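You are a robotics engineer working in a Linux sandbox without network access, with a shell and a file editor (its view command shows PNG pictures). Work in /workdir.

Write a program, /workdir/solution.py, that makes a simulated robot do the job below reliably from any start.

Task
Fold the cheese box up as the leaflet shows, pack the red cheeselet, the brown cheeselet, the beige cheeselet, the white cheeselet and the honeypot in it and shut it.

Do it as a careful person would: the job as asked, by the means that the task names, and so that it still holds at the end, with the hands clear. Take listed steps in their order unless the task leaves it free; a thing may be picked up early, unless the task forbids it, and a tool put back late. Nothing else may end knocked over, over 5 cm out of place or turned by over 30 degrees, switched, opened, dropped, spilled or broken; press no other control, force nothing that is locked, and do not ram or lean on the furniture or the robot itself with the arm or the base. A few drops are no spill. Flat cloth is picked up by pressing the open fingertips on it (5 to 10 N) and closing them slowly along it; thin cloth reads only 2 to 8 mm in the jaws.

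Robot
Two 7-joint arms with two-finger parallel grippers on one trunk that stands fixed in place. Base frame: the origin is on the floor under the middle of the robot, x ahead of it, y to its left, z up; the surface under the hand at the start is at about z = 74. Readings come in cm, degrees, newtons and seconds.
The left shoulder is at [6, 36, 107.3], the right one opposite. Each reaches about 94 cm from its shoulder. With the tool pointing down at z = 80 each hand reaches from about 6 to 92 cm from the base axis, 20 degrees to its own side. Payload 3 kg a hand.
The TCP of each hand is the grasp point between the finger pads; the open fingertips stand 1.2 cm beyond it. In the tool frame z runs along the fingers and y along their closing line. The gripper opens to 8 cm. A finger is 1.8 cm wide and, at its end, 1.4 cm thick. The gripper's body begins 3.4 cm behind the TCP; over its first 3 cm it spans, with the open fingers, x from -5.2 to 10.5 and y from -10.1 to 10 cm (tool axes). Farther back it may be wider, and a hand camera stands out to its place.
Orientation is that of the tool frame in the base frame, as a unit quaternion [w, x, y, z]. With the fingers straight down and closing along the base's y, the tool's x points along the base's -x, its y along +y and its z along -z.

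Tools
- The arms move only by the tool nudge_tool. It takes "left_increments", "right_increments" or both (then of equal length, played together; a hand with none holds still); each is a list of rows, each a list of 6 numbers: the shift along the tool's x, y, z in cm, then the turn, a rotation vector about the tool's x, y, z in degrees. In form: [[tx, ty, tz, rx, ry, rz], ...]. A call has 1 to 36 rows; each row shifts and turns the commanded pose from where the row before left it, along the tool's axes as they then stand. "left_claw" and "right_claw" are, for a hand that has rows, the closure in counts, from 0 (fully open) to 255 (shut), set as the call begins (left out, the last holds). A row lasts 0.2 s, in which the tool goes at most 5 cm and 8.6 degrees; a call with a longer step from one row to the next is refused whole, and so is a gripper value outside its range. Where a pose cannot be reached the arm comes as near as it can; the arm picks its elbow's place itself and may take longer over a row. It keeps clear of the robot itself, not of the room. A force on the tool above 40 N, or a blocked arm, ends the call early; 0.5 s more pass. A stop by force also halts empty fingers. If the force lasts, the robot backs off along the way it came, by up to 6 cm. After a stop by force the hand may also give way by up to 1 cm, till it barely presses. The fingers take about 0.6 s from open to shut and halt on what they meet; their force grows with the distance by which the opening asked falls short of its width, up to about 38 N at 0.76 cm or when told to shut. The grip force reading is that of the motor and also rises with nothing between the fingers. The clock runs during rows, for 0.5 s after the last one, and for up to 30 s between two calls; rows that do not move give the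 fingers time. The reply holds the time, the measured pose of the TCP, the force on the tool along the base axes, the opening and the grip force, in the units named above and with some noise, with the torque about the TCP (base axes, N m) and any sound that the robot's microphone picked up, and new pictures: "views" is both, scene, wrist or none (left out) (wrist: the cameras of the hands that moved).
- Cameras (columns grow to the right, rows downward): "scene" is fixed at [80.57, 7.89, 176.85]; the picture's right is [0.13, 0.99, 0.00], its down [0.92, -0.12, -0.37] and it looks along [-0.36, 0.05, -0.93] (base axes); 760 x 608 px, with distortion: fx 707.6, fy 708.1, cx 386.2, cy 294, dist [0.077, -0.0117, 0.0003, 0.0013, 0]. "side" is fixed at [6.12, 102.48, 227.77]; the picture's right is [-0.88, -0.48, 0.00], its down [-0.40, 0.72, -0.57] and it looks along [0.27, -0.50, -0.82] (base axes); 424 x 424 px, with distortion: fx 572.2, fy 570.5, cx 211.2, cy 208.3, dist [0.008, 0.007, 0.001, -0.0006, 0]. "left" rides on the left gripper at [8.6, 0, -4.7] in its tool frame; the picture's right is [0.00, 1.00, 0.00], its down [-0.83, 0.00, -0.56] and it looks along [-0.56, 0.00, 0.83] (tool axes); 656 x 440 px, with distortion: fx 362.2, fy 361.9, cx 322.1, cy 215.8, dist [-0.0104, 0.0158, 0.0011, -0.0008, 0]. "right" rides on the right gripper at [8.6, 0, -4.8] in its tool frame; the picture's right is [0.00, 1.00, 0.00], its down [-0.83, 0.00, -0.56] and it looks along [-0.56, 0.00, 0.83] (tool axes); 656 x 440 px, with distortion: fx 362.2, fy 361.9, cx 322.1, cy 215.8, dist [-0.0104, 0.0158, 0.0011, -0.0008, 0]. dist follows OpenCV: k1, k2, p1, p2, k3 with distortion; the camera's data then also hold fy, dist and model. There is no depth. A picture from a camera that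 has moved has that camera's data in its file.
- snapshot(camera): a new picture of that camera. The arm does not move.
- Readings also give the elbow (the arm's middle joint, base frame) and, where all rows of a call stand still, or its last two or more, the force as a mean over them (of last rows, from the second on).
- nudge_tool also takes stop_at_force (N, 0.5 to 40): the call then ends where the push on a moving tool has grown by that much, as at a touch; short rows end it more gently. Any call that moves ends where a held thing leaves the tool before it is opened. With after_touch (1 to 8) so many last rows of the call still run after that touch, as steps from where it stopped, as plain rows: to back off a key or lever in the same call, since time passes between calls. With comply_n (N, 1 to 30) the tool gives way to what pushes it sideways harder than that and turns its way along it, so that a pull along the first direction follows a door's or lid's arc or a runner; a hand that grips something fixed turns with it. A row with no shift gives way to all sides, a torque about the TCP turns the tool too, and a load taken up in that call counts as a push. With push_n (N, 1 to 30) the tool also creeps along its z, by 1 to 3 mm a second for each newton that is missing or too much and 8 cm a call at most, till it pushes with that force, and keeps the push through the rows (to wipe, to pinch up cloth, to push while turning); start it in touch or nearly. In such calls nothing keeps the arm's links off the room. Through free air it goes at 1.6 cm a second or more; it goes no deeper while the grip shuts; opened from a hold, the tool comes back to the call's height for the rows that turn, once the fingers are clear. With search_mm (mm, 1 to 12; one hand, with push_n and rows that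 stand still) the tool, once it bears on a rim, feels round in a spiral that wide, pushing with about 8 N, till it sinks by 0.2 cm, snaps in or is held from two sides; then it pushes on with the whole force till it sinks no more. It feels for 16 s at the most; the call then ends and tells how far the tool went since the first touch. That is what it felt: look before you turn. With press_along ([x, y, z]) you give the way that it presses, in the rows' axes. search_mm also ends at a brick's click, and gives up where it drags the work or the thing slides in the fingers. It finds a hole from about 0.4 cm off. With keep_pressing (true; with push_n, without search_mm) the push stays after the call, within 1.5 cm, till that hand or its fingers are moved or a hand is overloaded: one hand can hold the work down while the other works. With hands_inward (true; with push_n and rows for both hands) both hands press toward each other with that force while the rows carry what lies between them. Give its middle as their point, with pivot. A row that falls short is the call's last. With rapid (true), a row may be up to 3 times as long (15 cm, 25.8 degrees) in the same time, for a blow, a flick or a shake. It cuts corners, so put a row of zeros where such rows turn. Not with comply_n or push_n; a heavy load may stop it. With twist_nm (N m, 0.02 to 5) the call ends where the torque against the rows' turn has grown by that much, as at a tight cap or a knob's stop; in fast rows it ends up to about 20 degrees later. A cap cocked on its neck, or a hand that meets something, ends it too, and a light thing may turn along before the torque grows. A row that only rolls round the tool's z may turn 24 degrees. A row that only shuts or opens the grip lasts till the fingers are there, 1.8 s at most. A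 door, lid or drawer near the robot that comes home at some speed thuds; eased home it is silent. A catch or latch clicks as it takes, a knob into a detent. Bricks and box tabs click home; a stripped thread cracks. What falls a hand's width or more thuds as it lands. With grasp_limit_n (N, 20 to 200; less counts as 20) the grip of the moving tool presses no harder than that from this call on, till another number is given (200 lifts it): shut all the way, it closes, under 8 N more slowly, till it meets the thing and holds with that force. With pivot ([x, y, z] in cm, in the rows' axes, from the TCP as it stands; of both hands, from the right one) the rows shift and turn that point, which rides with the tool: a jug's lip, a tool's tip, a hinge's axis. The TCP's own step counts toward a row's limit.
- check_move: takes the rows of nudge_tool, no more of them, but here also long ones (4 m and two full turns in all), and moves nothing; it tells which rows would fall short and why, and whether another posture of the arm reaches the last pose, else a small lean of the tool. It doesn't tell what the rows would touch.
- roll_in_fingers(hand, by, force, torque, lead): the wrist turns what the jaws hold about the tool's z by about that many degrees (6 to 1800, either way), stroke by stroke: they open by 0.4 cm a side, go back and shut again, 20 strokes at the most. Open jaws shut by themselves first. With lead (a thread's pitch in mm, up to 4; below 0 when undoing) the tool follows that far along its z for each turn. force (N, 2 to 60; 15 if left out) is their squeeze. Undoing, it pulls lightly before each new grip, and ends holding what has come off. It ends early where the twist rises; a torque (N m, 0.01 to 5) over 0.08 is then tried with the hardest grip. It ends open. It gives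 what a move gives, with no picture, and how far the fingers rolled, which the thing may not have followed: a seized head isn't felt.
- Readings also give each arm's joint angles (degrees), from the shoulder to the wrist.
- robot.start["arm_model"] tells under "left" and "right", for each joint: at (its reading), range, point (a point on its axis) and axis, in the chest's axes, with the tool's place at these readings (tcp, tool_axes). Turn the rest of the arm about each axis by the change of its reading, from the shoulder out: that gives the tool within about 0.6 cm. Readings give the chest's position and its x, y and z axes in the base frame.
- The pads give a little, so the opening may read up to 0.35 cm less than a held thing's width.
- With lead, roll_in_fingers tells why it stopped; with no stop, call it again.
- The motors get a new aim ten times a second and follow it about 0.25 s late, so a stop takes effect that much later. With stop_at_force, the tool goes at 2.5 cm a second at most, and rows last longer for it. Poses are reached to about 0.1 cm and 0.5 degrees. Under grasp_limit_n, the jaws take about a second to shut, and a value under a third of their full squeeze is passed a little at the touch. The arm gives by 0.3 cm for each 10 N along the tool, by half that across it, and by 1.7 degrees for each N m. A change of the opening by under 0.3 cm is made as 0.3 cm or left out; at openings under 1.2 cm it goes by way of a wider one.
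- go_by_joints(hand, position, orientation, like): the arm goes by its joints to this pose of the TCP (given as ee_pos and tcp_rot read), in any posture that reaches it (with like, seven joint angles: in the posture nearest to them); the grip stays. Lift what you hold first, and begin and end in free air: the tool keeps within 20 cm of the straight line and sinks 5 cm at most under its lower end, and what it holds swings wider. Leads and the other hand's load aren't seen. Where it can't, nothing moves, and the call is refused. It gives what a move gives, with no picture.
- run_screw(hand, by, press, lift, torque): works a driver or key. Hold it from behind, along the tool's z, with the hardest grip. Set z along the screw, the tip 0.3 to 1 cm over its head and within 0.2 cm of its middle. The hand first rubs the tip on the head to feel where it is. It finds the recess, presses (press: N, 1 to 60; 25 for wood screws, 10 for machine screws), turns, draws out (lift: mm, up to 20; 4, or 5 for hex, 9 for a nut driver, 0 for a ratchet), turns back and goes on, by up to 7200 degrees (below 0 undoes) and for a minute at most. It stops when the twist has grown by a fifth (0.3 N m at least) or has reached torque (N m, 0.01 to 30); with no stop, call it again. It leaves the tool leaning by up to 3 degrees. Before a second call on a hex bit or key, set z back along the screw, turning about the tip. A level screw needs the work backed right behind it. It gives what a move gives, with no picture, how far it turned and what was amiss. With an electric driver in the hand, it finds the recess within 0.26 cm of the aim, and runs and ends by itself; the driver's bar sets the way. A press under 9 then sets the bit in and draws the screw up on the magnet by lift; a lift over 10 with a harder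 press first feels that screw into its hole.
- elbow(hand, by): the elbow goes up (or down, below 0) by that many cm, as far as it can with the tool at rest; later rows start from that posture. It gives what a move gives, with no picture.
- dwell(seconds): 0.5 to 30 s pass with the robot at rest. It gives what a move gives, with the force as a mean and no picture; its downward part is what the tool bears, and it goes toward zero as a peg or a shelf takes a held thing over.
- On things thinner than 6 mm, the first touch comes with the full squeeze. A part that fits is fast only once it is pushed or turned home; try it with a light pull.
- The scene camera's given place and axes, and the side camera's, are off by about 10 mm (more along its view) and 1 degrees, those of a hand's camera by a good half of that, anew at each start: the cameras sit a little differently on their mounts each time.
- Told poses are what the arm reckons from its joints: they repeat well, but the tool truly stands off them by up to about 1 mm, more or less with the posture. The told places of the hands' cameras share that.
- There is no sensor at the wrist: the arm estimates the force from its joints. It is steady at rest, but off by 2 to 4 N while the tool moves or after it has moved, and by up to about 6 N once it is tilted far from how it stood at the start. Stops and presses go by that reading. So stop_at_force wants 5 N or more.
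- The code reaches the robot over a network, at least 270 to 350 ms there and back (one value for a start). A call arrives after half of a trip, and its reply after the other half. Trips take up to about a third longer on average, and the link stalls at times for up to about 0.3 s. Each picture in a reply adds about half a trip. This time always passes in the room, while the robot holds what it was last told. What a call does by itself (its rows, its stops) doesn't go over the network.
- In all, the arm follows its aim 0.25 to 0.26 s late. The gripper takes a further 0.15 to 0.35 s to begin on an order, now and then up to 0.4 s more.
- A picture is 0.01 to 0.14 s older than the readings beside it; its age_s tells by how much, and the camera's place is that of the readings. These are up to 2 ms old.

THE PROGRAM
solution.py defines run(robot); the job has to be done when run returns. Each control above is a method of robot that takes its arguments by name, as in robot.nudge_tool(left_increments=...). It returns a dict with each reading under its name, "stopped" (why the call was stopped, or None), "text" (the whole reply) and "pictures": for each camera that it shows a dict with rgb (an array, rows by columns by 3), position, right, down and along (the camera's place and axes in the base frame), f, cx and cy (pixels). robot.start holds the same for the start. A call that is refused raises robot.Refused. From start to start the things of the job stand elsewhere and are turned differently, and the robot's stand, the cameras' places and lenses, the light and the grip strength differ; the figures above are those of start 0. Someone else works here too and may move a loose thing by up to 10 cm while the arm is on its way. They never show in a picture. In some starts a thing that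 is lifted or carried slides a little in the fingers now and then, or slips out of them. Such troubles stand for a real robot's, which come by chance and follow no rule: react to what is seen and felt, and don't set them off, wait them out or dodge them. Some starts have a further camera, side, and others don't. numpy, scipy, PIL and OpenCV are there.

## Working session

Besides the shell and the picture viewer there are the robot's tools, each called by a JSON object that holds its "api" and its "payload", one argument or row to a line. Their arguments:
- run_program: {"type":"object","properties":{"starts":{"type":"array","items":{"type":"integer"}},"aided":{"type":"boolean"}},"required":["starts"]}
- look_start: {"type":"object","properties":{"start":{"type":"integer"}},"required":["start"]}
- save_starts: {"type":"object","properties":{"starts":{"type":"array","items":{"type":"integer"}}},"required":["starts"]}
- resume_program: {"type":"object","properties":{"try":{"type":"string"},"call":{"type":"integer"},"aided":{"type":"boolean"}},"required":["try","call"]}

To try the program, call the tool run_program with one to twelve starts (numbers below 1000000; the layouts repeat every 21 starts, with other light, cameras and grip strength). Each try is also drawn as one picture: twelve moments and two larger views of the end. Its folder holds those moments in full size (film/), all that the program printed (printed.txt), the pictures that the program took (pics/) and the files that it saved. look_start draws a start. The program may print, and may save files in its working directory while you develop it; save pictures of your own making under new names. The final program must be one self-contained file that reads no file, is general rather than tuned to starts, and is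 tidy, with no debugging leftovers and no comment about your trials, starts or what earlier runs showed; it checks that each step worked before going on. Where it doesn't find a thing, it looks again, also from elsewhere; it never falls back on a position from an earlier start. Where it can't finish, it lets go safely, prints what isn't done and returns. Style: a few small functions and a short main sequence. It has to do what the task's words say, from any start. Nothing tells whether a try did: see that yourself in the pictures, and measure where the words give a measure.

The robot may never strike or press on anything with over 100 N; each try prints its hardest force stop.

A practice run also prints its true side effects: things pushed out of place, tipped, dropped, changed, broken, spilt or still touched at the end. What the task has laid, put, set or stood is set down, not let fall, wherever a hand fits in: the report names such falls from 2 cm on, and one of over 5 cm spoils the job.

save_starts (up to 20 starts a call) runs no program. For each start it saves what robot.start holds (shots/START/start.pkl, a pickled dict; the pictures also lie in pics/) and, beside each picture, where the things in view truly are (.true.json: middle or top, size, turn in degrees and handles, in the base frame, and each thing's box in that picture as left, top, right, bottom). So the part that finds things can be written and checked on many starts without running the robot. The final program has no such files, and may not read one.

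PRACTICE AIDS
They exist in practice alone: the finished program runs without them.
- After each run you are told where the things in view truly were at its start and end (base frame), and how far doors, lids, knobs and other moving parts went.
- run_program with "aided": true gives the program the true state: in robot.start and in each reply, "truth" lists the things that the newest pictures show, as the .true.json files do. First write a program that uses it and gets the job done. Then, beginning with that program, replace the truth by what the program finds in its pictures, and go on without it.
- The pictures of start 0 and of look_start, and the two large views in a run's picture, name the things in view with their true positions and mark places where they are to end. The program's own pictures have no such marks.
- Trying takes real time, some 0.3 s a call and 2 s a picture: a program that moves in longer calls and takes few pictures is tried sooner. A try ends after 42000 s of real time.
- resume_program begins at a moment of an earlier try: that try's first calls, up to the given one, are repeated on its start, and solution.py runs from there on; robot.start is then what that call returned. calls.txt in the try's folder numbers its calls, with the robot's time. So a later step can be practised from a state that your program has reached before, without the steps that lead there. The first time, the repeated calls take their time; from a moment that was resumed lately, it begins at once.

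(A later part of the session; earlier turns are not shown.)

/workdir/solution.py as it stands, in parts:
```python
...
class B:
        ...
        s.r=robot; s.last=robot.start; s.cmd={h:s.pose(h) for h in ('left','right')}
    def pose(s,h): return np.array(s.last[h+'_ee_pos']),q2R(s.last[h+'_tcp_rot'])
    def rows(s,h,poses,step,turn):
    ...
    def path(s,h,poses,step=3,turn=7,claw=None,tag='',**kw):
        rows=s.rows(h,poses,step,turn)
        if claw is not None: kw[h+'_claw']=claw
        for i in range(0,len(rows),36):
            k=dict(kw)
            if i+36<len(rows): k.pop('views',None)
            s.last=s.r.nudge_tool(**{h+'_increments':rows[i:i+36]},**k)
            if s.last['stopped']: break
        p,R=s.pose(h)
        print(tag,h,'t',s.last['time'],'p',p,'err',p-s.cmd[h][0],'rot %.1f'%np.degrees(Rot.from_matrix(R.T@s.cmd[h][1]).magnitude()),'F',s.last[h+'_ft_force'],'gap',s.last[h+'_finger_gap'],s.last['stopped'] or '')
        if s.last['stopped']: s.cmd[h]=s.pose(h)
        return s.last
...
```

```bash
cd /workdir
cat > dev/core.py <<'E'
import numpy as np
import cv2
from scipy.spatial.transform import Rotation

HANDS = ("left", "right")
TIP = 1.25
UP = np.array([0.0, 0.0, 1.0])
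U = np.array([1.0, 0.0, 0.0])
V = np.array([0.0, 1.0, 0.0])


class Failed(Exception):
    pass


def sin(a): return np.sin(np.radians(a))
def cos(a): return np.cos(np.radians(a))
def turn(axis, a): return Rotation.from_rotvec(np.radians(a) * np.asarray(axis, float)).as_matrix()
def span(a, b, step): return np.linspace(a, b, int(np.ceil(abs(b - a) / step)) + 1)


class Frame:
    def __init__(self, origin, u, v):
        self.origin = np.array(origin, float)
        self.axes = np.column_stack([u, v, UP])

    def point(self, p): return self.origin + np.asarray(p, float) @ self.axes.T
    def local(self, p): return (np.asarray(p, float) - self.origin) @ self.axes

    def tool(self, tip, camera, along=-UP):
        z = self.axes @ along
        x = self.axes @ camera
        x = x - z * (x @ z)
        x /= np.linalg.norm(x)
        return self.point(tip) - TIP * z, np.column_stack([x, np.cross(z, x), z])


class Hand:
    def __init__(self, robot, name):
        self.robot, self.name = robot, name
        self.read(robot.start)
        self.aim = self.pose

    def read(self, reply):
        w, x, y, z = reply[self.name + "_tcp_rot"]
        self.pose = np.array(reply[self.name + "_ee_pos"]), Rotation.from_quat([x, y, z, w]).as_matrix()
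        self.force = np.array(reply[self.name + "_ft_force"])
        self.gap = reply[self.name + "_finger_gap"]
        self.reply = reply

    def tip(self): return self.pose[0] + TIP * self.pose[1][:, 2]

    def rows(self, poses, step):
        (p0, r0), rows = self.aim, []
        for p, r in poses:
            spin = Rotation.from_matrix(r0.T @ r).as_rotvec()
            n = int(max(np.linalg.norm(p - p0) / step, np.degrees(np.linalg.norm(spin)) / 8.4)) + 1
            for i in range(n):
                axes = r0 @ Rotation.from_rotvec(spin * i / n).as_matrix()
                rows.append(np.r_[(p - p0) @ axes / n, np.degrees(spin) / n].tolist())
            p0, r0 = p, r
        self.aim = p0, r0
        return rows

    def play(self, rows, gap=None, **options):
        if gap is not None:
            options[self.name + "_claw"] = int(round(255 * (1 - gap / 8)))
        for i in range(0, len(rows), 36):
            self.read(self.robot.nudge_tool(**{self.name + "_increments": rows[i:i + 36]}, **options))
            if self.reply["stopped"]:
                self.aim = self.pose
                return False
        return True

    def move(self, *poses, step=4.5, **options):
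        return self.play(self.rows(poses, step), **options)

    def shift(self, by, **options):
        return self.move((self.aim[0] + by, self.aim[1]), **options)

    def feel(self, by, force=6, step=0.15):
        return not self.shift(by, step=step, stop_at_force=force)

    def grip(self, gap, **options):
        self.play([[0.0] * 6], gap=gap, **options)
E
cat > dev/dbg.py <<'E'
np.set_printoptions(precision=2,suppress=True,linewidth=200)
LOG=open('log.txt','w',buffering=1)
def log(*a): print(*a,file=LOG)
FR=[None]
NCALL=[0]
_play=Hand.play
def play(self,rows,gap=None,**o):
    aim=self.aim
    ok=_play(self,rows,gap,**o)
    fr=FR[0]
    loc=(lambda p:fr.local(p)) if fr else (lambda p:p)
    ax=fr.axes if fr else np.eye(3)
    log('t%.1f'%self.reply['time'],self.name[0].upper(),len(rows),'tip',loc(self.tip()),'err',(self.pose[0]-aim[0])@ax,'r%.1f'%np.degrees(Rotation.from_matrix(self.pose[1].T@aim[1]).magnitude()),'F',self.force@ax,'g%.2f'%self.gap,(self.reply['stopped'] or '')[:70],self.reply.get('sound',''),[l for l in self.reply['text'].split('\n') if any(w in l for w in ('sound','heard','short','click','reach'))] or '')
    return ok
Hand.play=play
SHORT=lambda n:''.join(w[0] for w in n[11:].split()).upper()
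def truth(robot,cams=('scene',),tag=''):
    T={}
    for c in cams:
        r=robot.snapshot(camera=c)
        for t in r.get('truth',[]): T[t['name']]=t
    b=T.get('cheese box',{})
    log('   TRUTH',tag,b.get('centre'),b.get('yaw'),b.get('tilt'),' '.join('%s=%.1f'%(SHORT(n),t['now']) for n,t in sorted(T.items()) if 'now' in t))
    return T
E
cat > dev/fold.py <<'E'

CARD = 0.3
FINGER = 1.38


def hold(hand, box, at, camera, force=25, along=-UP):
    hand.move(box.tool([at[0], at[1], 9], camera, along), gap=8)
    hand.move(box.tool([at[0], at[1], 1.0], camera, along))
    if not hand.feel(-1.5 * UP):
        raise Failed("no card")
    hand.play([[0.0] * 6] * 5, push_n=force, keep_pressing=True)


def let_go(hand, rise=9):
    hand.aim = hand.pose
    hand.shift(2 * UP, step=1)
    hand.aim = hand.pose
    hand.shift((rise - 2) * UP)


def raise_panel(hand, box, hinge, out, width, camera, goal):
    def at(angle, radius, drop=0.0):
        reach = radius * cos(angle) + CARD / 2 * sin(angle) + FINGER
        height = radius * sin(angle) + CARD / 2 * (1 - cos(angle)) - drop
        return box.tool(hinge + reach * out + max(height, 0.03) * UP, camera)
    start = hinge + (width + FINGER + 0.7) * out
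    hand.move(box.tool(start + 8 * UP, camera), box.tool(start + 0.6 * UP, camera), gap=0)
    hand.feel(-1.0 * UP)
    hand.shift(0.02 * UP)
    level = box.local(hand.tip())[2]
    if not hand.feel(box.axes @ (-1.5 * out), step=0.1):
        raise Failed("no edge")
    edge = (box.local(hand.tip()) - hinge) @ out - FINGER
    log('level', level, 'edge', edge)
    hand.move(*[at(a, edge - 0.4) for a in span(0, 62, 3)])
    hand.move(*[at(a, edge - 0.4 + 0.9 * (62 - a) / 27) for a in span(62, 35, 7)], at(15, width + 0.3, 1.1))
    hand.move(*[at(a, width, 1.1) for a in span(20, 90, 5)], *[at(a, width - 1.1) for a in span(90, goal, 3)])
    TR('over')
    hand.move(*[at(a, width - 1.1) for a in span(goal, 75, 8)])
    hand.shift(4 * UP)


def turn_ear(hand, box, side, end, goal):
    corner = np.array([8.65 * side, 8.8 * end, 3.0])
    def at(angle):
        along = np.array([-side * sin(angle), end * cos(angle), 0])
        normal = np.array([side * cos(angle), end * sin(angle), 0])
        off = FINGER * abs(cos(angle)) + 0.9 * abs(sin(angle)) + CARD / 2
        return box.tool(corner + 4.4 * along + off * normal, end * V)
    p, r = at(-20)
    hand.move((p + 5 * UP, r), (p, r), gap=0)
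    hand.move(*[at(a) for a in span(-20, goal, 6)])
    TR('ear over')
    hand.move(*[at(a) for a in span(goal, 70, 10)])
    hand.shift(5 * UP)
E
cat > dev/exp.py <<'E'
def run(robot):
    global TR
    K,F=Hand(robot,'left'),Hand(robot,'right')
    box=Frame([51.5,5.8,74.0],[cos(2.5),sin(2.5),0],[-sin(2.5),cos(2.5),0]); FR[0]=box
    TR=lambda tag:truth(robot,[W.name],tag)
    K.move(box.tool([0,25,18],V)); F.move(box.tool([0,-20,18],-U))
    hold(F,box,(0,-9.2),-U); W=K
    for s in (1,-1):
        raise_panel(K,box,np.array([8.65*s,6.5,0]),s*U,4.85,V,115)
        TR('rest')
    for s in (-1,1):
        turn_ear(K,box,s,1,112); TR('rest')
    K.move(box.tool([0,20,12],V)); let_go(F)
    F.move(box.tool([0,-20,12],-V)); W=F
    hold(K,box,(0,9.2),-U)
    for s in (-1,1):
        turn_ear(F,box,s,-1,112); TR('rest')
    F.move(box.tool([0,-20,12],-V))
    truth(robot,['scene','right'])
E
cat > dev/mk <<'E'
#!/bin/bash
cd /workdir; cat dev/core.py dev/dbg.py dev/fold.py dev/exp.py > solution.py; python3 -m py_compile solution.py
E
cat > dev/lg <<'E'
#!/bin/bash
cat $(ls -d /workdir/runs/* | tail -1)/log.txt
E
chmod +x dev/mk dev/lg; dev/mk
```

```text
(no output)
```

{"api": "run_program", "payload": {
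  "starts": [15],
  "aided": true
}}

```text
start 15: the program ran to its end; ended at 138 s after 63 calls; force stops 0; side effects: pw box is still touched; pw box back is still touched; pw box lid is still touched; picture: runs/010_start15/film.png
truly, at the start (base frame, cm): cheese box middle [51.5, 5.8, 74.1], turned 3.0 degrees; red cheeselet middle [44.6, 47.6, 75.2], turned 106.0 degrees; cheese box inside top [51.5, 6.0, 74.3], turned 3.0 degrees; brown cheeselet middle [63.6, 48.2, 75.2], turned 24.0 degrees; beige cheeselet middle [75.3, 31.6, 75.2], turned 150.0 degrees; white cheeselet middle [60.9, -23.9, 75.2], turned -144.0 degrees; honeypot middle [79.2, -22.6, 75.5], turned 165.0 degrees; cheese box wall top middle [52.1, -8.6, 74.1], turned to -0.0 degrees (shut 90.0, open 0.0); cheese box front wall middle [52.0, -5.8, 74.1], turned to -0.0 degrees (shut 90.0, open 0.0); cheese box inner wall middle [52.2, -11.3, 74.1], turned to 0.0 degrees (shut 90.0, open 0.0); cheese box left front ear middle [40.9, -6.4, 74.1], turned to -0.0 degrees (shut 90.0, open 0.0); cheese box left lid wing middle [40.4, 28.4, 74.1], turned to 0.0 degrees (shut 90.0, open 0.0); cheese box left side middle [40.4, 5.3, 74.1], turned to 0.0 degrees (shut 90.0, open 0.0); cheese box right front ear middle [63.1, -5.4, 74.1], turned to -0.0 degrees (shut 90.0, open 0.0); cheese box lid middle [50.5, 28.5, 74.1], turned to 0.0 degrees (shut 90.0, open 0.0); cheese box lid flap middle [50.0, 39.1, 74.1], turned to 0.0 degrees (shut 90.0, open 0.0)
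truly, at the end (base frame, cm): cheese box middle [51.6, 5.9, 74.1], turned 3.0 degrees; red cheeselet middle [44.6, 47.6, 75.2], turned 106.0 degrees; cheese box inside top [51.6, 6.0, 74.3], turned 3.0 degrees; brown cheeselet middle [63.6, 48.2, 75.2], turned 24.0 degrees; beige cheeselet middle [75.3, 31.6, 75.2], turned 150.0 degrees; white cheeselet middle [60.9, -23.9, 75.2], turned -144.0 degrees; honeypot middle [79.2, -22.6, 75.5], turned 165.0 degrees; cheese box back wall middle [51.1, 17.5, 74.1], turned to -0.0 degrees (shut 90.0, open 0.0); cheese box right back ear middle [60.3, 17.8, 76.5], turned to 1.4 degrees (shut 90.0, open 0.0); cheese box left back ear middle [40.0, 16.9, 74.2], turned to 0.0 degrees (shut 90.0, open 0.0); cheese box right side middle [60.9, 6.3, 76.5], turned to 74.5 degrees (shut 90.0, open 0.0); cheese box inner wall middle [52.4, -11.3, 74.2], turned to -0.0 degrees (shut 90.0, open 0.0); cheese box lid middle [50.6, 28.6, 74.1], turned to 0.0 degrees (shut 90.0, open 0.0); cheese box wall top middle [52.3, -8.5, 74.2], turned to 0.0 degrees (shut 90.0, open 0.0); cheese box left side middle [40.5, 5.4, 74.2], turned to 0.0 degrees (shut 90.0, open 0.0); cheese box front wall middle [52.2, -5.8, 74.1], turned to -0.0 degrees (shut 90.0, open 0.0)
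truly, parts that move: cheese box wall top turns from 90 (shut) to 0 (open) degrees: -0 at the start, -0 to 0.1 on the way, 0 at the end; cheese box front wall turns from 90 (shut) to 0 (open) degrees: -0 at the start, -0 to -0 on the way, -0 at the end; cheese box inner wall turns from 90 (shut) to 0 (open) degrees: 0 at the start, 0 to 0 on the way, -0 at the end; cheese box left front ear turns from 90 (shut) to 0 (open) degrees: -0 at the start, -0 to 0.2 on the way, 0.2 at the end; cheese box left lid wing turns from 90 (shut) to 0 (open) degrees: 0 at the start, 0 to 0.1 on the way, 0.1 at the end; cheese box left side turns from 90 (shut) to 0 (open) degrees: 0 at the start, 0 to 0.1 on the way, 0 at the end; cheese box right front ear turns from 90 (shut) to 0 (open) degrees: -0 at the start, -6.8 to 109.8 on the way, 57.3 at the end; cheese box lid turns from 90 (shut) to 0 (open) degrees: 0 at the start, 0 to 0 on the way, 0 at the end
```

```bash
cd /workdir; dev/lg | cut -c1-200
```

```text
t2.9 L 11 tip [ 0.05 25.01 18.  ] err [0.05 0.01 0.  ] r0.3 F [0.34 0.99 0.2 ] g8.00   
t4.5 R 3 tip [  0.01 -20.02  18.04] err [ 0.02 -0.02  0.04] r0.5 F [-1.09  0.25  0.9 ] g8.00   
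t7.0 R 4 tip [-0.05 -9.24  8.99] err [-0.04 -0.04 -0.01] r0.2 F [ 0.39 -0.22  0.6 ] g8.00   
t8.9 R 2 tip [ 0.   -9.21  0.96] err [ 0.01 -0.01 -0.04] r0.3 F [ 0.18 -0.51  0.9 ] g8.00   
t11.5 R 11 tip [-0.   -9.19  0.28] err [-0.    0.01  0.78] r0.2 F [ 0.   0.  -0.1] g8.00 stopped in row 8 (right hand): the force on the tool changed by as muc  
t13.4 R 5 tip [ 0.04 -9.16  0.26] err [ 0.04  0.03 -0.02] r0.1 F [-8.96 -5.81 25.4 ] g8.00   
t16.6 L 8 tip [15.59  6.64  0.44] err [ 0.    0.14 -0.16] r0.2 F [-0.49  0.22  1.3 ] g0.00   
t19.1 L 7 tip [15.58  6.58 -0.07] err [0.   0.08 0.33] r0.1 F [ 0.19 -0.31 -0.2 ] g0.00 stopped in row 7 (left hand): the force on the tool changed by as much  
t20.1 L 1 tip [15.6   6.56 -0.08] err [ 0.02 -0.02 -0.03] r0.0 F [ 0.28 -0.51  0.5 ] g0.00   
t23.8 L 16 tip [14.85  6.61 -0.03] err [0.76 0.03 0.02] r0.1 F [-0.5   0.12  0.4 ] g0.00 stopped in row 14 (left hand): the force on the tool changed by as muc  
level -0.07999750052738364 edge 4.815936075925525
t29.0 L 22 tip [12.44  6.71  4.02] err [0.21 0.2  0.04] r0.3 F [ 6.8   2.11 -0.1 ] g0.00   
t31.0 L 6 tip [14.99  6.48  0.28] err [-0.05 -0.03  0.04] r0.4 F [-0.31 -0.29  1.2 ] g0.00   
t36.9 L 25 tip [8.72 6.46 3.92] err [ 0.14 -0.04  0.31] r0.3 F [ 4.48 -0.5   4.  ] g0.00   
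   TRUTH over [51.4, 5.9, 74.1] 3.0 0 BW=0.0 FW=-0.0 IW=0.0 LFE=0.0 LS=0.0 RBE=0.0 RFE=0.0 RS=108.2 WT=0.1
t39.5 L 6 tip [11.11  6.51  3.76] err [-0.03  0.    0.03] r0.5 F [ 0.53  0.58 -0.3 ] g0.00   
t40.8 L 1 tip [11.15  6.51  7.79] err [0.01 0.01 0.06] r0.4 F [-0.06 -1.4   1.1 ] g0.00   
   TRUTH rest [51.4, 5.9, 74.1] 3.0 0 BW=0.0 FW=-0.0 IW=0.0 LFE=0.0 LS=0.0 RBE=0.0 RFE=0.0 RS=56.3 WT=0.1
t43.8 L 8 tip [-15.64   6.52   0.73] err [-0.05  0.02  0.13] r0.4 F [0.73 0.67 0.4 ] g0.00   
t46.2 L 7 tip [-15.68   6.48  -0.04] err [-0.09 -0.02  0.36] r0.3 F [ 0.3  -0.01  0.5 ] g0.00 stopped in row 7 (left hand): the force on the tool changed by as much  
t47.4 L 1 tip [-15.57   6.58   0.  ] err [0.1  0.1  0.02] r0.0 F [ 0.4  -0.12  0.7 ] g0.00   
t50.8 L 16 tip [-14.8    6.59   0.  ] err [-0.62  0.11  0.02] r0.0 F [-0.29  0.21 -0.7 ] g0.00 stopped in row 13 (left hand): the force on the tool changed by as muc  
level 1.2497313079506966e-05 edge 4.771821958621245
t56.8 L 22 tip [-12.23   6.41   3.89] err [-0.02 -0.09 -0.05] r0.4 F [ 0.42  0.48 -0.2 ] g0.00   
t58.9 L 6 tip [-15.03   6.41   0.26] err [ 0.01 -0.1   0.02] r0.4 F [ 0.07 -0.6  -0.2 ] g0.00   
t64.8 L 25 tip [-8.6   6.35  3.59] err [-0.02 -0.15 -0.02] r0.4 F [ 0.66  1.27 -0.5 ] g0.00   
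   TRUTH over [51.8, 6.0, 74.1] 2.0 0 BW=0.0 FW=-0.0 IW=0.0 LBE=0.0 LFE=0.0 LS=0.0 RFE=-0.0 RS=56.3 WT=0.1
t67.4 L 6 tip [-11.11   6.36   3.76] err [ 0.03 -0.14  0.03] r0.4 F [ 0.46 -0.92  0.2 ] g0.00   
t68.6 L 1 tip [-11.17   6.42   7.69] err [-0.03 -0.09 -0.04] r0.3 F [ 0.05 -1.1  -0.2 ] g0.00   
   TRUTH rest [51.8, 6.0, 74.1] 2.0 0 BW=0.0 FW=-0.0 IW=0.0 LBE=0.0 LFE=0.0 LS=0.0 RFE=-0.0 RS=56.3 WT=0.1
t70.8 L 4 tip [-11.84  12.26   2.91] err [-0.03 -0.08 -0.09] r0.4 F [ 1.3  -0.06  0.7 ] g0.00   
t76.3 L 23 tip [-4.07  8.38  3.01] err [-0.06 -0.17  0.01] r0.4 F [ 0.39 -0.32 -0.1 ] g0.00   
   TRUTH ear over [51.8, 6.0, 74.1] 2.0 0 BW=0.0 FW=-0.0 IW=-0.0 LBE=0.0 LFE=0.0 LS=0.0 RFE=-0.0 RS=56.3 WT=0.1
t78.9 L 6 tip [-5.02 11.58  2.95] err [-0.   -0.1  -0.05] r0.4 F [-0.46  0.92 -0.6 ] g0.00   
t80.1 L 2 tip [-5.04 11.6   8.  ] err [-0.02 -0.08  0.  ] r0.4 F [ 0.95 -1.14  0.2 ] g0.00   
   TRUTH rest [51.8, 6.0, 74.1] 2.0 0 BW=0.0 FW=-0.0 IW=-0.0 LBE=0.0 LFE=0.0 LS=0.0 RFE=-0.0 RS=56.3 WT=0.1
t82.7 L 6 tip [12.4  12.25  3.61] err [ 0.58 -0.08  0.61] r0.7 F [ 7.75  3.36 10.3 ] g0.00   
t88.2 L 23 tip [4.2  8.71 3.36] err [0.19 0.16 0.36] r0.3 F [-2.71  8.93 10.5 ] g0.00   
   TRUTH ear over [51.6, 5.8, 74.1] 3.0 0 BW=0.0 FW=-0.0 IW=0.0 LFE=0.2 LS=0.0 RBE=-6.4 RFE=-6.8 RS=137.8 WT=0.1
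t90.8 L 6 tip [ 5.04 11.01  3.42] err [ 0.02 -0.66  0.42] r0.8 F [-4.52 -9.61 11.1 ] g0.00   
t92.1 L 2 tip [ 5.07 11.55  7.99] err [ 0.05 -0.13 -0.01] r0.3 F [-0.13 -0.6  -0.3 ] g0.00   
   TRUTH rest [51.7, 6.1, 74.1] 3.0 0 BW=-0.0 FW=-0.0 IW=0.0 LFE=0.2 LS=0.0 RBE=1.4 RFE=-1.3 RS=77.5 WT=0.1
t94.8 L 3 tip [ 0.15 19.81 11.97] err [ 0.15 -0.19 -0.03] r0.3 F [-0.67  0.73  2.  ] g0.00   
t96.2 R 3 tip [-0.01 -9.23  1.  ] err [-0.05 -0.07 -1.26] r0.2 F [-0.18  0.41  0.5 ] g8.00   
t97.5 R 2 tip [-0.01 -9.23  8.01] err [0.   0.   0.01] r0.1 F [-0.01 -0.3  -0.1 ] g8.00   
t100.7 R 11 tip [ -0.07 -19.95  12.04] err [-0.07  0.05  0.04] r0.2 F [-0.2   0.11  0.9 ] g8.00   
t104.5 L 11 tip [0.03 9.1  9.01] err [ 0.03 -0.09  0.01] r0.3 F [-0.77  0.63 -0.9 ] g8.00   
t105.8 L 2 tip [0.02 9.12 1.01] err [ 0.02 -0.07  0.01] r0.4 F [-0.48  0.42  0.7 ] g8.00   
t108.4 L 11 tip [-0.01  9.13  0.25] err [-0.01 -0.07  0.75] r0.2 F [ 0.58 -0.53  2.1 ] g8.00 stopped in row 9 (left hand): the force on the tool changed by as much  
t110.3 L 5 tip [0.   9.13 0.22] err [ 0.01 -0.   -0.03] r0.3 F [-5.95  3.56 23.9 ] g8.00   
t112.5 R 6 tip [-11.87 -12.27   3.07] err [-0.06  0.06  0.07] r0.1 F [ 0.71  0.27 -0.5 ] g0.00   
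t118.0 R 23 tip [-4.   -8.45  3.12] err [0.01 0.09 0.12] r0.1 F [-0.96 -1.46 -0.2 ] g0.00   
   TRUTH ear over [51.6, 5.9, 74.1] 3.0 0 BW=-0.0 FW=0.0 IW=0.0 LBE=0.0 LFE=0.2 LS=0.0 RBE=1.4 RS=77.5 WT=0.0
t120.6 R 6 tip [ -5.08 -11.64   3.07] err [-0.07  0.04  0.07] r0.1 F [0.01 0.3  0.9 ] g0.00   
t121.9 R 2 tip [ -5.09 -11.68   8.1 ] err [-0.08  0.01  0.1 ] r0.1 F [-0.53 -0.68  0.2 ] g0.00   
   TRUTH rest [51.6, 5.9, 74.1] 3.0 0 BW=-0.0 FW=0.0 IW=0.0 LBE=0.0 LFE=0.2 L=0.0 RBE=1.4 RS=77.5 WT=0.0
t124.5 R 6 tip [ 11.86 -12.3    3.07] err [0.06 0.04 0.07] r0.2 F [-0.09  0.2   0.4 ] g0.00   
t130.0 R 23 tip [ 3.98 -8.49  3.14] err [-0.02  0.05  0.14] r0.1 F [-0.66 -1.47  1.9 ] g0.00   
   TRUTH ear over [51.6, 5.9, 74.1] 3.0 0 BW=-0.0 FW=0.0 IW=-0.0 LBE=0.0 L=0.0 RBE=1.4 RFE=109.7 RS=88.0 WT=0.0
t132.8 R 6 tip [  5.03 -11.64   3.08] err [0.01 0.04 0.08] r0.1 F [0.  0.1 0.2] g0.00   
t134.2 R 2 tip [  4.99 -11.67   8.11] err [-0.03  0.02  0.11] r0.1 F [ 0.75 -1.13  0.2 ] g0.00   
   TRUTH rest [51.6, 5.9, 74.1] 3.0 0 BW=-0.0 FW=-0.0 IW=-0.0 LBE=0.0 L=0.0 RBE=1.4 RFE=57.3 RS=74.5 WT=0.0
t137.0 R 3 tip [  0.03 -19.93  12.1 ] err [0.03 0.07 0.1 ] r0.1 F [ 0.84  0.96 -0.4 ] g0.00   
   TRUTH  [51.6, 5.9, 74.1] 3.0 0 BW=-0.0 FW=-0.0 IW=-0.0 LBE=0.0 LS=0.0 L=0.0 RBE=1.4 RS=74.5 WT=0.0
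```

```bash
cd /workdir; python3 - <<'E'
s=open('dev/fold.py').read()
s=s.replace('''    hand.play([[0.0] * 6] * 5, push_n=force, keep_pressing=True)
''','''    hand.shift(-0.03 * force * UP, step=0.2)
    for _ in range(2):
        hand.shift(hand.force * [0.018, 0.018, 0] + 0.025 * (hand.force[2] - force) * UP)
''').replace('force=25','force=28')
a=s.index('    start = hinge'); b=s.index('def turn_ear')
s=s[:a]+'''    start = hinge + (width + FINGER + 0.4) * out
    hand.move(box.tool(start + 8 * UP, camera), box.tool(start + 0.6 * UP, camera), gap=0)
    hand.feel(-1.0 * UP)
    hand.shift(0.03 * UP)
    level = box.local(hand.tip())[2]
    inward = (hand.aim[1].T @ box.axes @ -out).round(3).tolist()
    hand.aim = at(0, width)
    rows = [[0.0] * 6] * 5 + hand.rows([at(a, width) for a in span(3, 51, 3)], 1)
    hand.play(rows, push_n=8, press_along=inward)
    hand.aim = hand.pose
    TR('lifted')
    hand.move(at(30, width + 0.5), at(15, width + 0.3, 1.1), step=1)
    TR('rest')
    hand.move(*[at(a, width, 1.1) for a in span(20, 90, 5)])
    for g, wait, n in goal:
        for i in range(n):
            hand.move(*[at(a, width - 1.1) for a in span(90, g, 6)])
            if wait: hand.robot.dwell(seconds=wait)
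            if i == n - 1: TR('over')
            hand.move(*[at(a, width - 1.1) for a in span(g, 90, 8)], *[at(a, width, 1.1) for a in span(90, 40, 10)])
            if i == n - 1: TR('rest')
            hand.move(*[at(a, width, 1.1) for a in span(40, 90, 10)])
    hand.shift(4 * UP)


'''+s[b:]
s=s.replace('''        reach = radius * cos(angle) + CARD / 2 * sin(angle) + FINGER
''','''        reach = radius * cos(angle) + CARD / 2 * sin(angle) + FINGER
''')
open('dev/fold.py','w').write(s)
E
cat > dev/exp.py <<'E'
def run(robot):
    global TR
    K,F=Hand(robot,'left'),Hand(robot,'right')
    box=Frame([51.5,5.8,74.0],[cos(2.5),sin(2.5),0],[-sin(2.5),cos(2.5),0]); FR[0]=box
    TR=lambda tag:truth(robot,[W.name],tag)
    K.move(box.tool([0,25,18],V)); F.move(box.tool([0,-20,18],-U))
    hold(F,box,(0,-9.2),-U); W=K
    raise_panel(K,box,np.array([-8.65,6.5,0]),-U,4.85,V,[(110,0,1),(110,25,1),(110,0,3),(140,0,1),(160,0,1),(175,0,1),(188,0,1)])
    TR('end'); robot.dwell(seconds=30); TR('end')
E
dev/mk
```

```text
(no output)
```

{"api": "run_program", "payload": {
  "starts": [15],
  "aided": true
}}

```text
start 15: the program ran to its end; ended at 175 s after 62 calls; force stops 1, the hardest at 40 N; side effects: pw box is still touched; pw box front is still touched; pw box roll is still touched; picture: runs/011_start15/film.png
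truly, at the start (base frame, cm): cheese box middle [51.5, 5.8, 74.1], turned 3.0 degrees; red cheeselet middle [44.6, 47.6, 75.2], turned 106.0 degrees; cheese box inside top [51.5, 6.0, 74.3], turned 3.0 degrees; brown cheeselet middle [63.6, 48.2, 75.2], turned 24.0 degrees; beige cheeselet middle [75.3, 31.6, 75.2], turned 150.0 degrees; white cheeselet middle [60.9, -23.9, 75.2], turned -144.0 degrees; honeypot middle [79.2, -22.6, 75.5], turned 165.0 degrees; cheese box wall top middle [52.1, -8.6, 74.1], turned to -0.0 degrees (shut 90.0, open 0.0); cheese box front wall middle [52.0, -5.8, 74.1], turned to -0.0 degrees (shut 90.0, open 0.0); cheese box inner wall middle [52.2, -11.3, 74.1], turned to 0.0 degrees (shut 90.0, open 0.0); cheese box left front ear middle [40.9, -6.4, 74.1], turned to -0.0 degrees (shut 90.0, open 0.0); cheese box left lid wing middle [40.4, 28.4, 74.1], turned to 0.0 degrees (shut 90.0, open 0.0); cheese box left side middle [40.4, 5.3, 74.1], turned to 0.0 degrees (shut 90.0, open 0.0); cheese box right front ear middle [63.1, -5.4, 74.1], turned to -0.0 degrees (shut 90.0, open 0.0); cheese box lid middle [50.5, 28.5, 74.1], turned to 0.0 degrees (shut 90.0, open 0.0); cheese box lid flap middle [50.0, 39.1, 74.1], turned to 0.0 degrees (shut 90.0, open 0.0)
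truly, at the end (base frame, cm): cheese box middle [52.7, 5.8, 74.2], turned 3.0 degrees; red cheeselet middle [44.6, 47.6, 75.2], turned 106.0 degrees; cheese box inside top [52.6, 6.0, 74.3], turned 3.0 degrees; brown cheeselet middle [63.6, 48.2, 75.2], turned 24.0 degrees; beige cheeselet middle [75.3, 31.6, 75.2], turned 150.0 degrees; white cheeselet middle [60.9, -23.9, 75.2], turned -144.0 degrees; honeypot middle [79.2, -22.6, 75.5], turned 165.0 degrees; cheese box front wall middle [53.2, -5.8, 74.1], turned to -0.0 degrees (shut 90.0, open 0.0); cheese box wall top middle [53.3, -8.6, 74.2], turned to 0.1 degrees (shut 90.0, open 0.0); cheese box inner wall middle [53.4, -11.3, 74.2], turned to -0.0 degrees (shut 90.0, open 0.0); cheese box left back ear middle [41.0, 16.9, 74.2], turned to 0.0 degrees (shut 90.0, open 0.0); cheese box left front ear middle [42.1, -6.4, 74.2], turned to -0.0 degrees (shut 90.0, open 0.0); cheese box left side middle [41.5, 5.3, 74.2], turned to 1.2 degrees (shut 90.0, open 0.0); cheese box right front ear middle [64.3, -5.4, 74.2], turned to 0.0 degrees (shut 90.0, open 0.0); cheese box back wall middle [52.1, 17.5, 74.1], turned to -0.0 degrees (shut 90.0, open 0.0); cheese box right side middle [63.8, 6.3, 74.2], turned to 0.0 degrees (shut 90.0, open 0.0)
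truly, parts that move: cheese box wall top turns from 90 (shut) to 0 (open) degrees: -0 at the start, -0 to 0.1 on the way, 0.1 at the end; cheese box front wall turns from 90 (shut) to 0 (open) degrees: -0 at the start, -0 to -0 on the way, -0 at the end; cheese box inner wall turns from 90 (shut) to 0 (open) degrees: 0 at the start, 0 to 0 on the way, -0 at the end; cheese box left front ear turns from 90 (shut) to 0 (open) degrees: -0 at the start, -0 to -0 on the way, -0 at the end; cheese box left lid wing turns from 90 (shut) to 0 (open) degrees: 0 at the start, 0 to 0 on the way, 0 at the end; cheese box left side turns from 90 (shut) to 0 (open) degrees: 0 at the start, 0 to 1.2 on the way, 1.2 at the end; cheese box right front ear turns from 90 (shut) to 0 (open) degrees: -0 at the start, -0 to -0 on the way, 0 at the end; cheese box lid turns from 90 (shut) to 0 (open) degrees: 0 at the start, 0 to 0 on the way, -0 at the end
```

```bash
cd /workdir; dev/lg | sed -E 's/ (BW|FW|IW|L|LBE|LFE|RBE|RFE|RS|WT)=-?0\.[0-9]//g' | cut -c1-130
```

```text
t2.9 L 11 tip [ 0.05 25.01 18.  ] err [0.05 0.01 0.  ] r0.3 F [0.34 0.99 0.2 ] g8.00   
t4.5 R 3 tip [  0.01 -20.02  18.04] err [ 0.02 -0.02  0.04] r0.5 F [-1.09  0.25  0.9 ] g8.00   
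t7.0 R 4 tip [-0.05 -9.24  8.99] err [-0.04 -0.04 -0.01] r0.2 F [ 0.39 -0.22  0.6 ] g8.00   
t8.9 R 2 tip [ 0.   -9.21  0.96] err [ 0.01 -0.01 -0.04] r0.3 F [ 0.18 -0.51  0.9 ] g8.00   
t11.5 R 11 tip [-0.   -9.19  0.28] err [-0.    0.01  0.78] r0.2 F [ 0.   0.  -0.1] g8.00 stopped in row 8 (right hand): the force 
t13.4 R 5 tip [ 0.01 -9.18  0.26] err [0.01 0.01 0.82] r0.1 F [-6.81 -4.61 18.6 ] g8.00   
t14.4 R 1 tip [ 0.01 -9.18  0.26] err [0.13 0.09 1.06] r0.2 F [-5.79 -4.25 24.  ] g8.00   
t15.5 R 1 tip [ 0.02 -9.18  0.26] err [0.24 0.17 1.16] r0.5 F [-3.12 -2.77 25.1 ] g8.00   
t18.1 L 8 tip [-15.42   6.51   0.61] err [-0.14  0.01  0.01] r0.2 F [ 0.65 -1.23 -0.5 ] g0.00   
t20.2 L 7 tip [-15.29   6.57  -0.06] err [-0.01  0.06  0.34] r0.3 F [2.   0.01 3.2 ] g0.98 stopped in row 7 (left hand): the force
t21.3 L 1 tip [-15.38   6.58  -0.06] err [-0.09  0.01 -0.03] r0.0 F [0.11 0.3  1.2 ] g0.00   
t26.6 L 22 tip [-8.87  6.56  3.72] err [ 4.33  0.05 -0.1 ] r0.3 F [-1.38  0.56  0.  ] g0.00   
   TRUTH lifted [52.3, 5.8, 74.1] 2.0 0 LS=1.2
t29.8 L 9 tip [-15.07   6.51   0.31] err [-0.03  0.    0.07] r0.2 F [ 0.48 -0.42  1.6 ] g0.00   
   TRUTH rest [52.3, 5.8, 74.1] 2.0 0 LS=1.2
t34.1 L 15 tip [-10.19   6.45   3.92] err [-0.01 -0.05  0.02] r0.3 F [-1.13 -0.75  0.  ] g0.00   
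t36.0 L 5 tip [-8.88  6.52  3.71] err [ 0.    0.01 -0.02] r0.3 F [-0.96  1.04  0.1 ] g0.00   
   TRUTH over [52.3, 5.8, 74.2] 2.0 0 LS=1.2
t39.5 L 10 tip [-13.84   6.53   2.1 ] err [0.   0.03 0.05] r0.3 F [-0.22 -0.39 -0.3 ] g0.00   
   TRUTH rest [52.4, 5.8, 74.2] 2.0 0 LS=1.2
t42.1 L 6 tip [-10.13   6.5    3.95] err [ 0.05 -0.    0.05] r0.3 F [-0.63 -0.67  1.9 ] g0.00   
t43.9 L 5 tip [-8.83  6.52  3.76] err [0.05 0.01 0.03] r0.3 F [0.41 0.28 0.5 ] g0.00   
   TRUTH over [52.4, 5.8, 74.2] 2.0 0 LS=1.2
t73.1 L 10 tip [-13.88   6.53   2.04] err [-0.04  0.02 -0.01] r0.2 F [ 0.25 -1.21  0.  ] g0.00   
   TRUTH rest [52.4, 5.8, 74.2] 2.0 0 LS=1.2
t75.7 L 6 tip [-10.16   6.45   3.93] err [ 0.02 -0.05  0.03] r0.2 F [ 1.   -0.04  0.4 ] g0.00   
t77.6 L 5 tip [-8.83  6.53  3.68] err [ 0.06  0.03 -0.05] r0.3 F [ 1.35 -1.16  1.  ] g0.00   
t80.5 L 10 tip [-13.81   6.53   2.05] err [ 0.03  0.03 -0.  ] r0.2 F [ 0.16 -0.81  1.4 ] g0.00   
t82.6 L 6 tip [-10.13   6.45   3.93] err [ 0.05 -0.05  0.03] r0.3 F [0.1 0.1 1.3] g0.00   
t84.4 L 5 tip [-8.83  6.49  3.67] err [ 0.06 -0.02 -0.06] r0.4 F [-0.37  0.72  0.7 ] g0.00   
t87.3 L 10 tip [-13.86   6.53   2.1 ] err [-0.02  0.03  0.05] r0.3 F [ 1.07 -0.65  1.7 ] g0.00   
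t89.4 L 6 tip [-10.15   6.5    3.96] err [ 0.03 -0.    0.06] r0.3 F [-0.08  0.4   2.  ] g0.00   
t91.3 L 5 tip [-8.84  6.47  3.76] err [ 0.05 -0.04  0.03] r0.3 F [-0.39  0.22  0.5 ] g0.00   
   TRUTH over [52.4, 5.8, 74.1] 2.0 0 LS=1.2
t94.7 L 10 tip [-13.77   6.5    2.05] err [ 0.07 -0.   -0.  ] r0.3 F [ 0.5  -0.02  1.3 ] g0.00   
   TRUTH rest [52.5, 5.8, 74.2] 2.0 0 LS=1.2
t97.2 L 6 tip [-10.13   6.46   3.94] err [ 0.05 -0.04  0.04] r0.3 F [ 0.14 -1.31  0.1 ] g0.00   
t100.1 L 10 tip [-7.18  6.51  2.74] err [0.07 0.01 0.06] r0.3 F [ 0.81  0.16 -0.4 ] g0.00   
   TRUTH over [52.5, 5.8, 74.2] 2.0 0 LS=1.2
t104.3 L 14 tip [-13.77   6.54   2.1 ] err [0.07 0.04 0.05] r0.2 F [ 1.09 -0.25 -0.1 ] g0.00   
   TRUTH rest [52.5, 5.8, 74.2] 2.0 0 LS=1.2
t107.0 L 6 tip [-10.07   6.53   3.9 ] err [0.11 0.03 0.  ] r0.3 F [ 0.36 -0.92  0.4 ] g0.00   
t110.4 L 13 tip [-6.48  6.5   1.67] err [ 0.07 -0.    0.1 ] r0.3 F [ 0.98 -0.44  0.  ] g0.00   
   TRUTH over [52.5, 5.8, 74.2] 2.0 0 LS=1.2
t115.0 L 16 tip [-13.83   6.45   2.1 ] err [ 0.01 -0.05  0.05] r0.3 F [ 0.36 -0.92 -0.1 ] g0.00   
   TRUTH rest [52.5, 5.8, 74.1] 2.0 0 LS=1.2
t117.6 L 6 tip [-10.09   6.53   3.93] err [0.09 0.03 0.03] r0.3 F [ 0.9  -0.04  0.1 ] g0.00   
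t121.7 L 16 tip [-6.27  6.48  0.64] err [ 0.03 -0.02  0.01] r0.2 F [-0.79  0.33  1.2 ] g0.00   
   TRUTH over [52.6, 5.8, 74.2] 2.0 0 LS=1.2
t126.7 L 18 tip [-13.82   6.53   2.09] err [0.02 0.03 0.04] r0.3 F [-0.11 -0.2   1.4 ] g0.00   
   TRUTH rest [52.6, 5.8, 74.2] 3.0 0 LS=1.2
t129.3 L 6 tip [-10.14   6.47   3.89] err [ 0.04 -0.03 -0.01] r0.3 F [0.42 0.38 0.4 ] g0.00   
t133.8 L 18 tip [-6.18  6.48  0.25] err [ 0.11 -0.02  0.22] r0.3 F [-1.45 -1.04  6.4 ] g0.00   
   TRUTH over [52.6, 5.8, 74.1] 3.0 0 LS=1.2
t139.2 L 20 tip [-13.8    6.53   2.05] err [ 0.04  0.03 -0.  ] r0.3 F [ 0.33  0.59 -0.1 ] g0.00   
   TRUTH rest [52.6, 5.8, 74.2] 3.0 0 LS=1.2
t141.8 L 6 tip [-10.06   6.5    3.88] err [ 0.12 -0.01 -0.02] r0.4 F [ 0.97 -0.74  0.  ] g0.00   
t143.0 L 1 tip [-10.14   6.49   7.91] err [ 0.04 -0.01  0.01] r0.3 F [ 0.19 -0.31 -0.5 ] g0.00   
   TRUTH end [52.7, 5.8, 74.2] 3.0 0 LS=1.2
   TRUTH end [52.7, 5.8, 74.2] 3.0 0 LS=1.2
```

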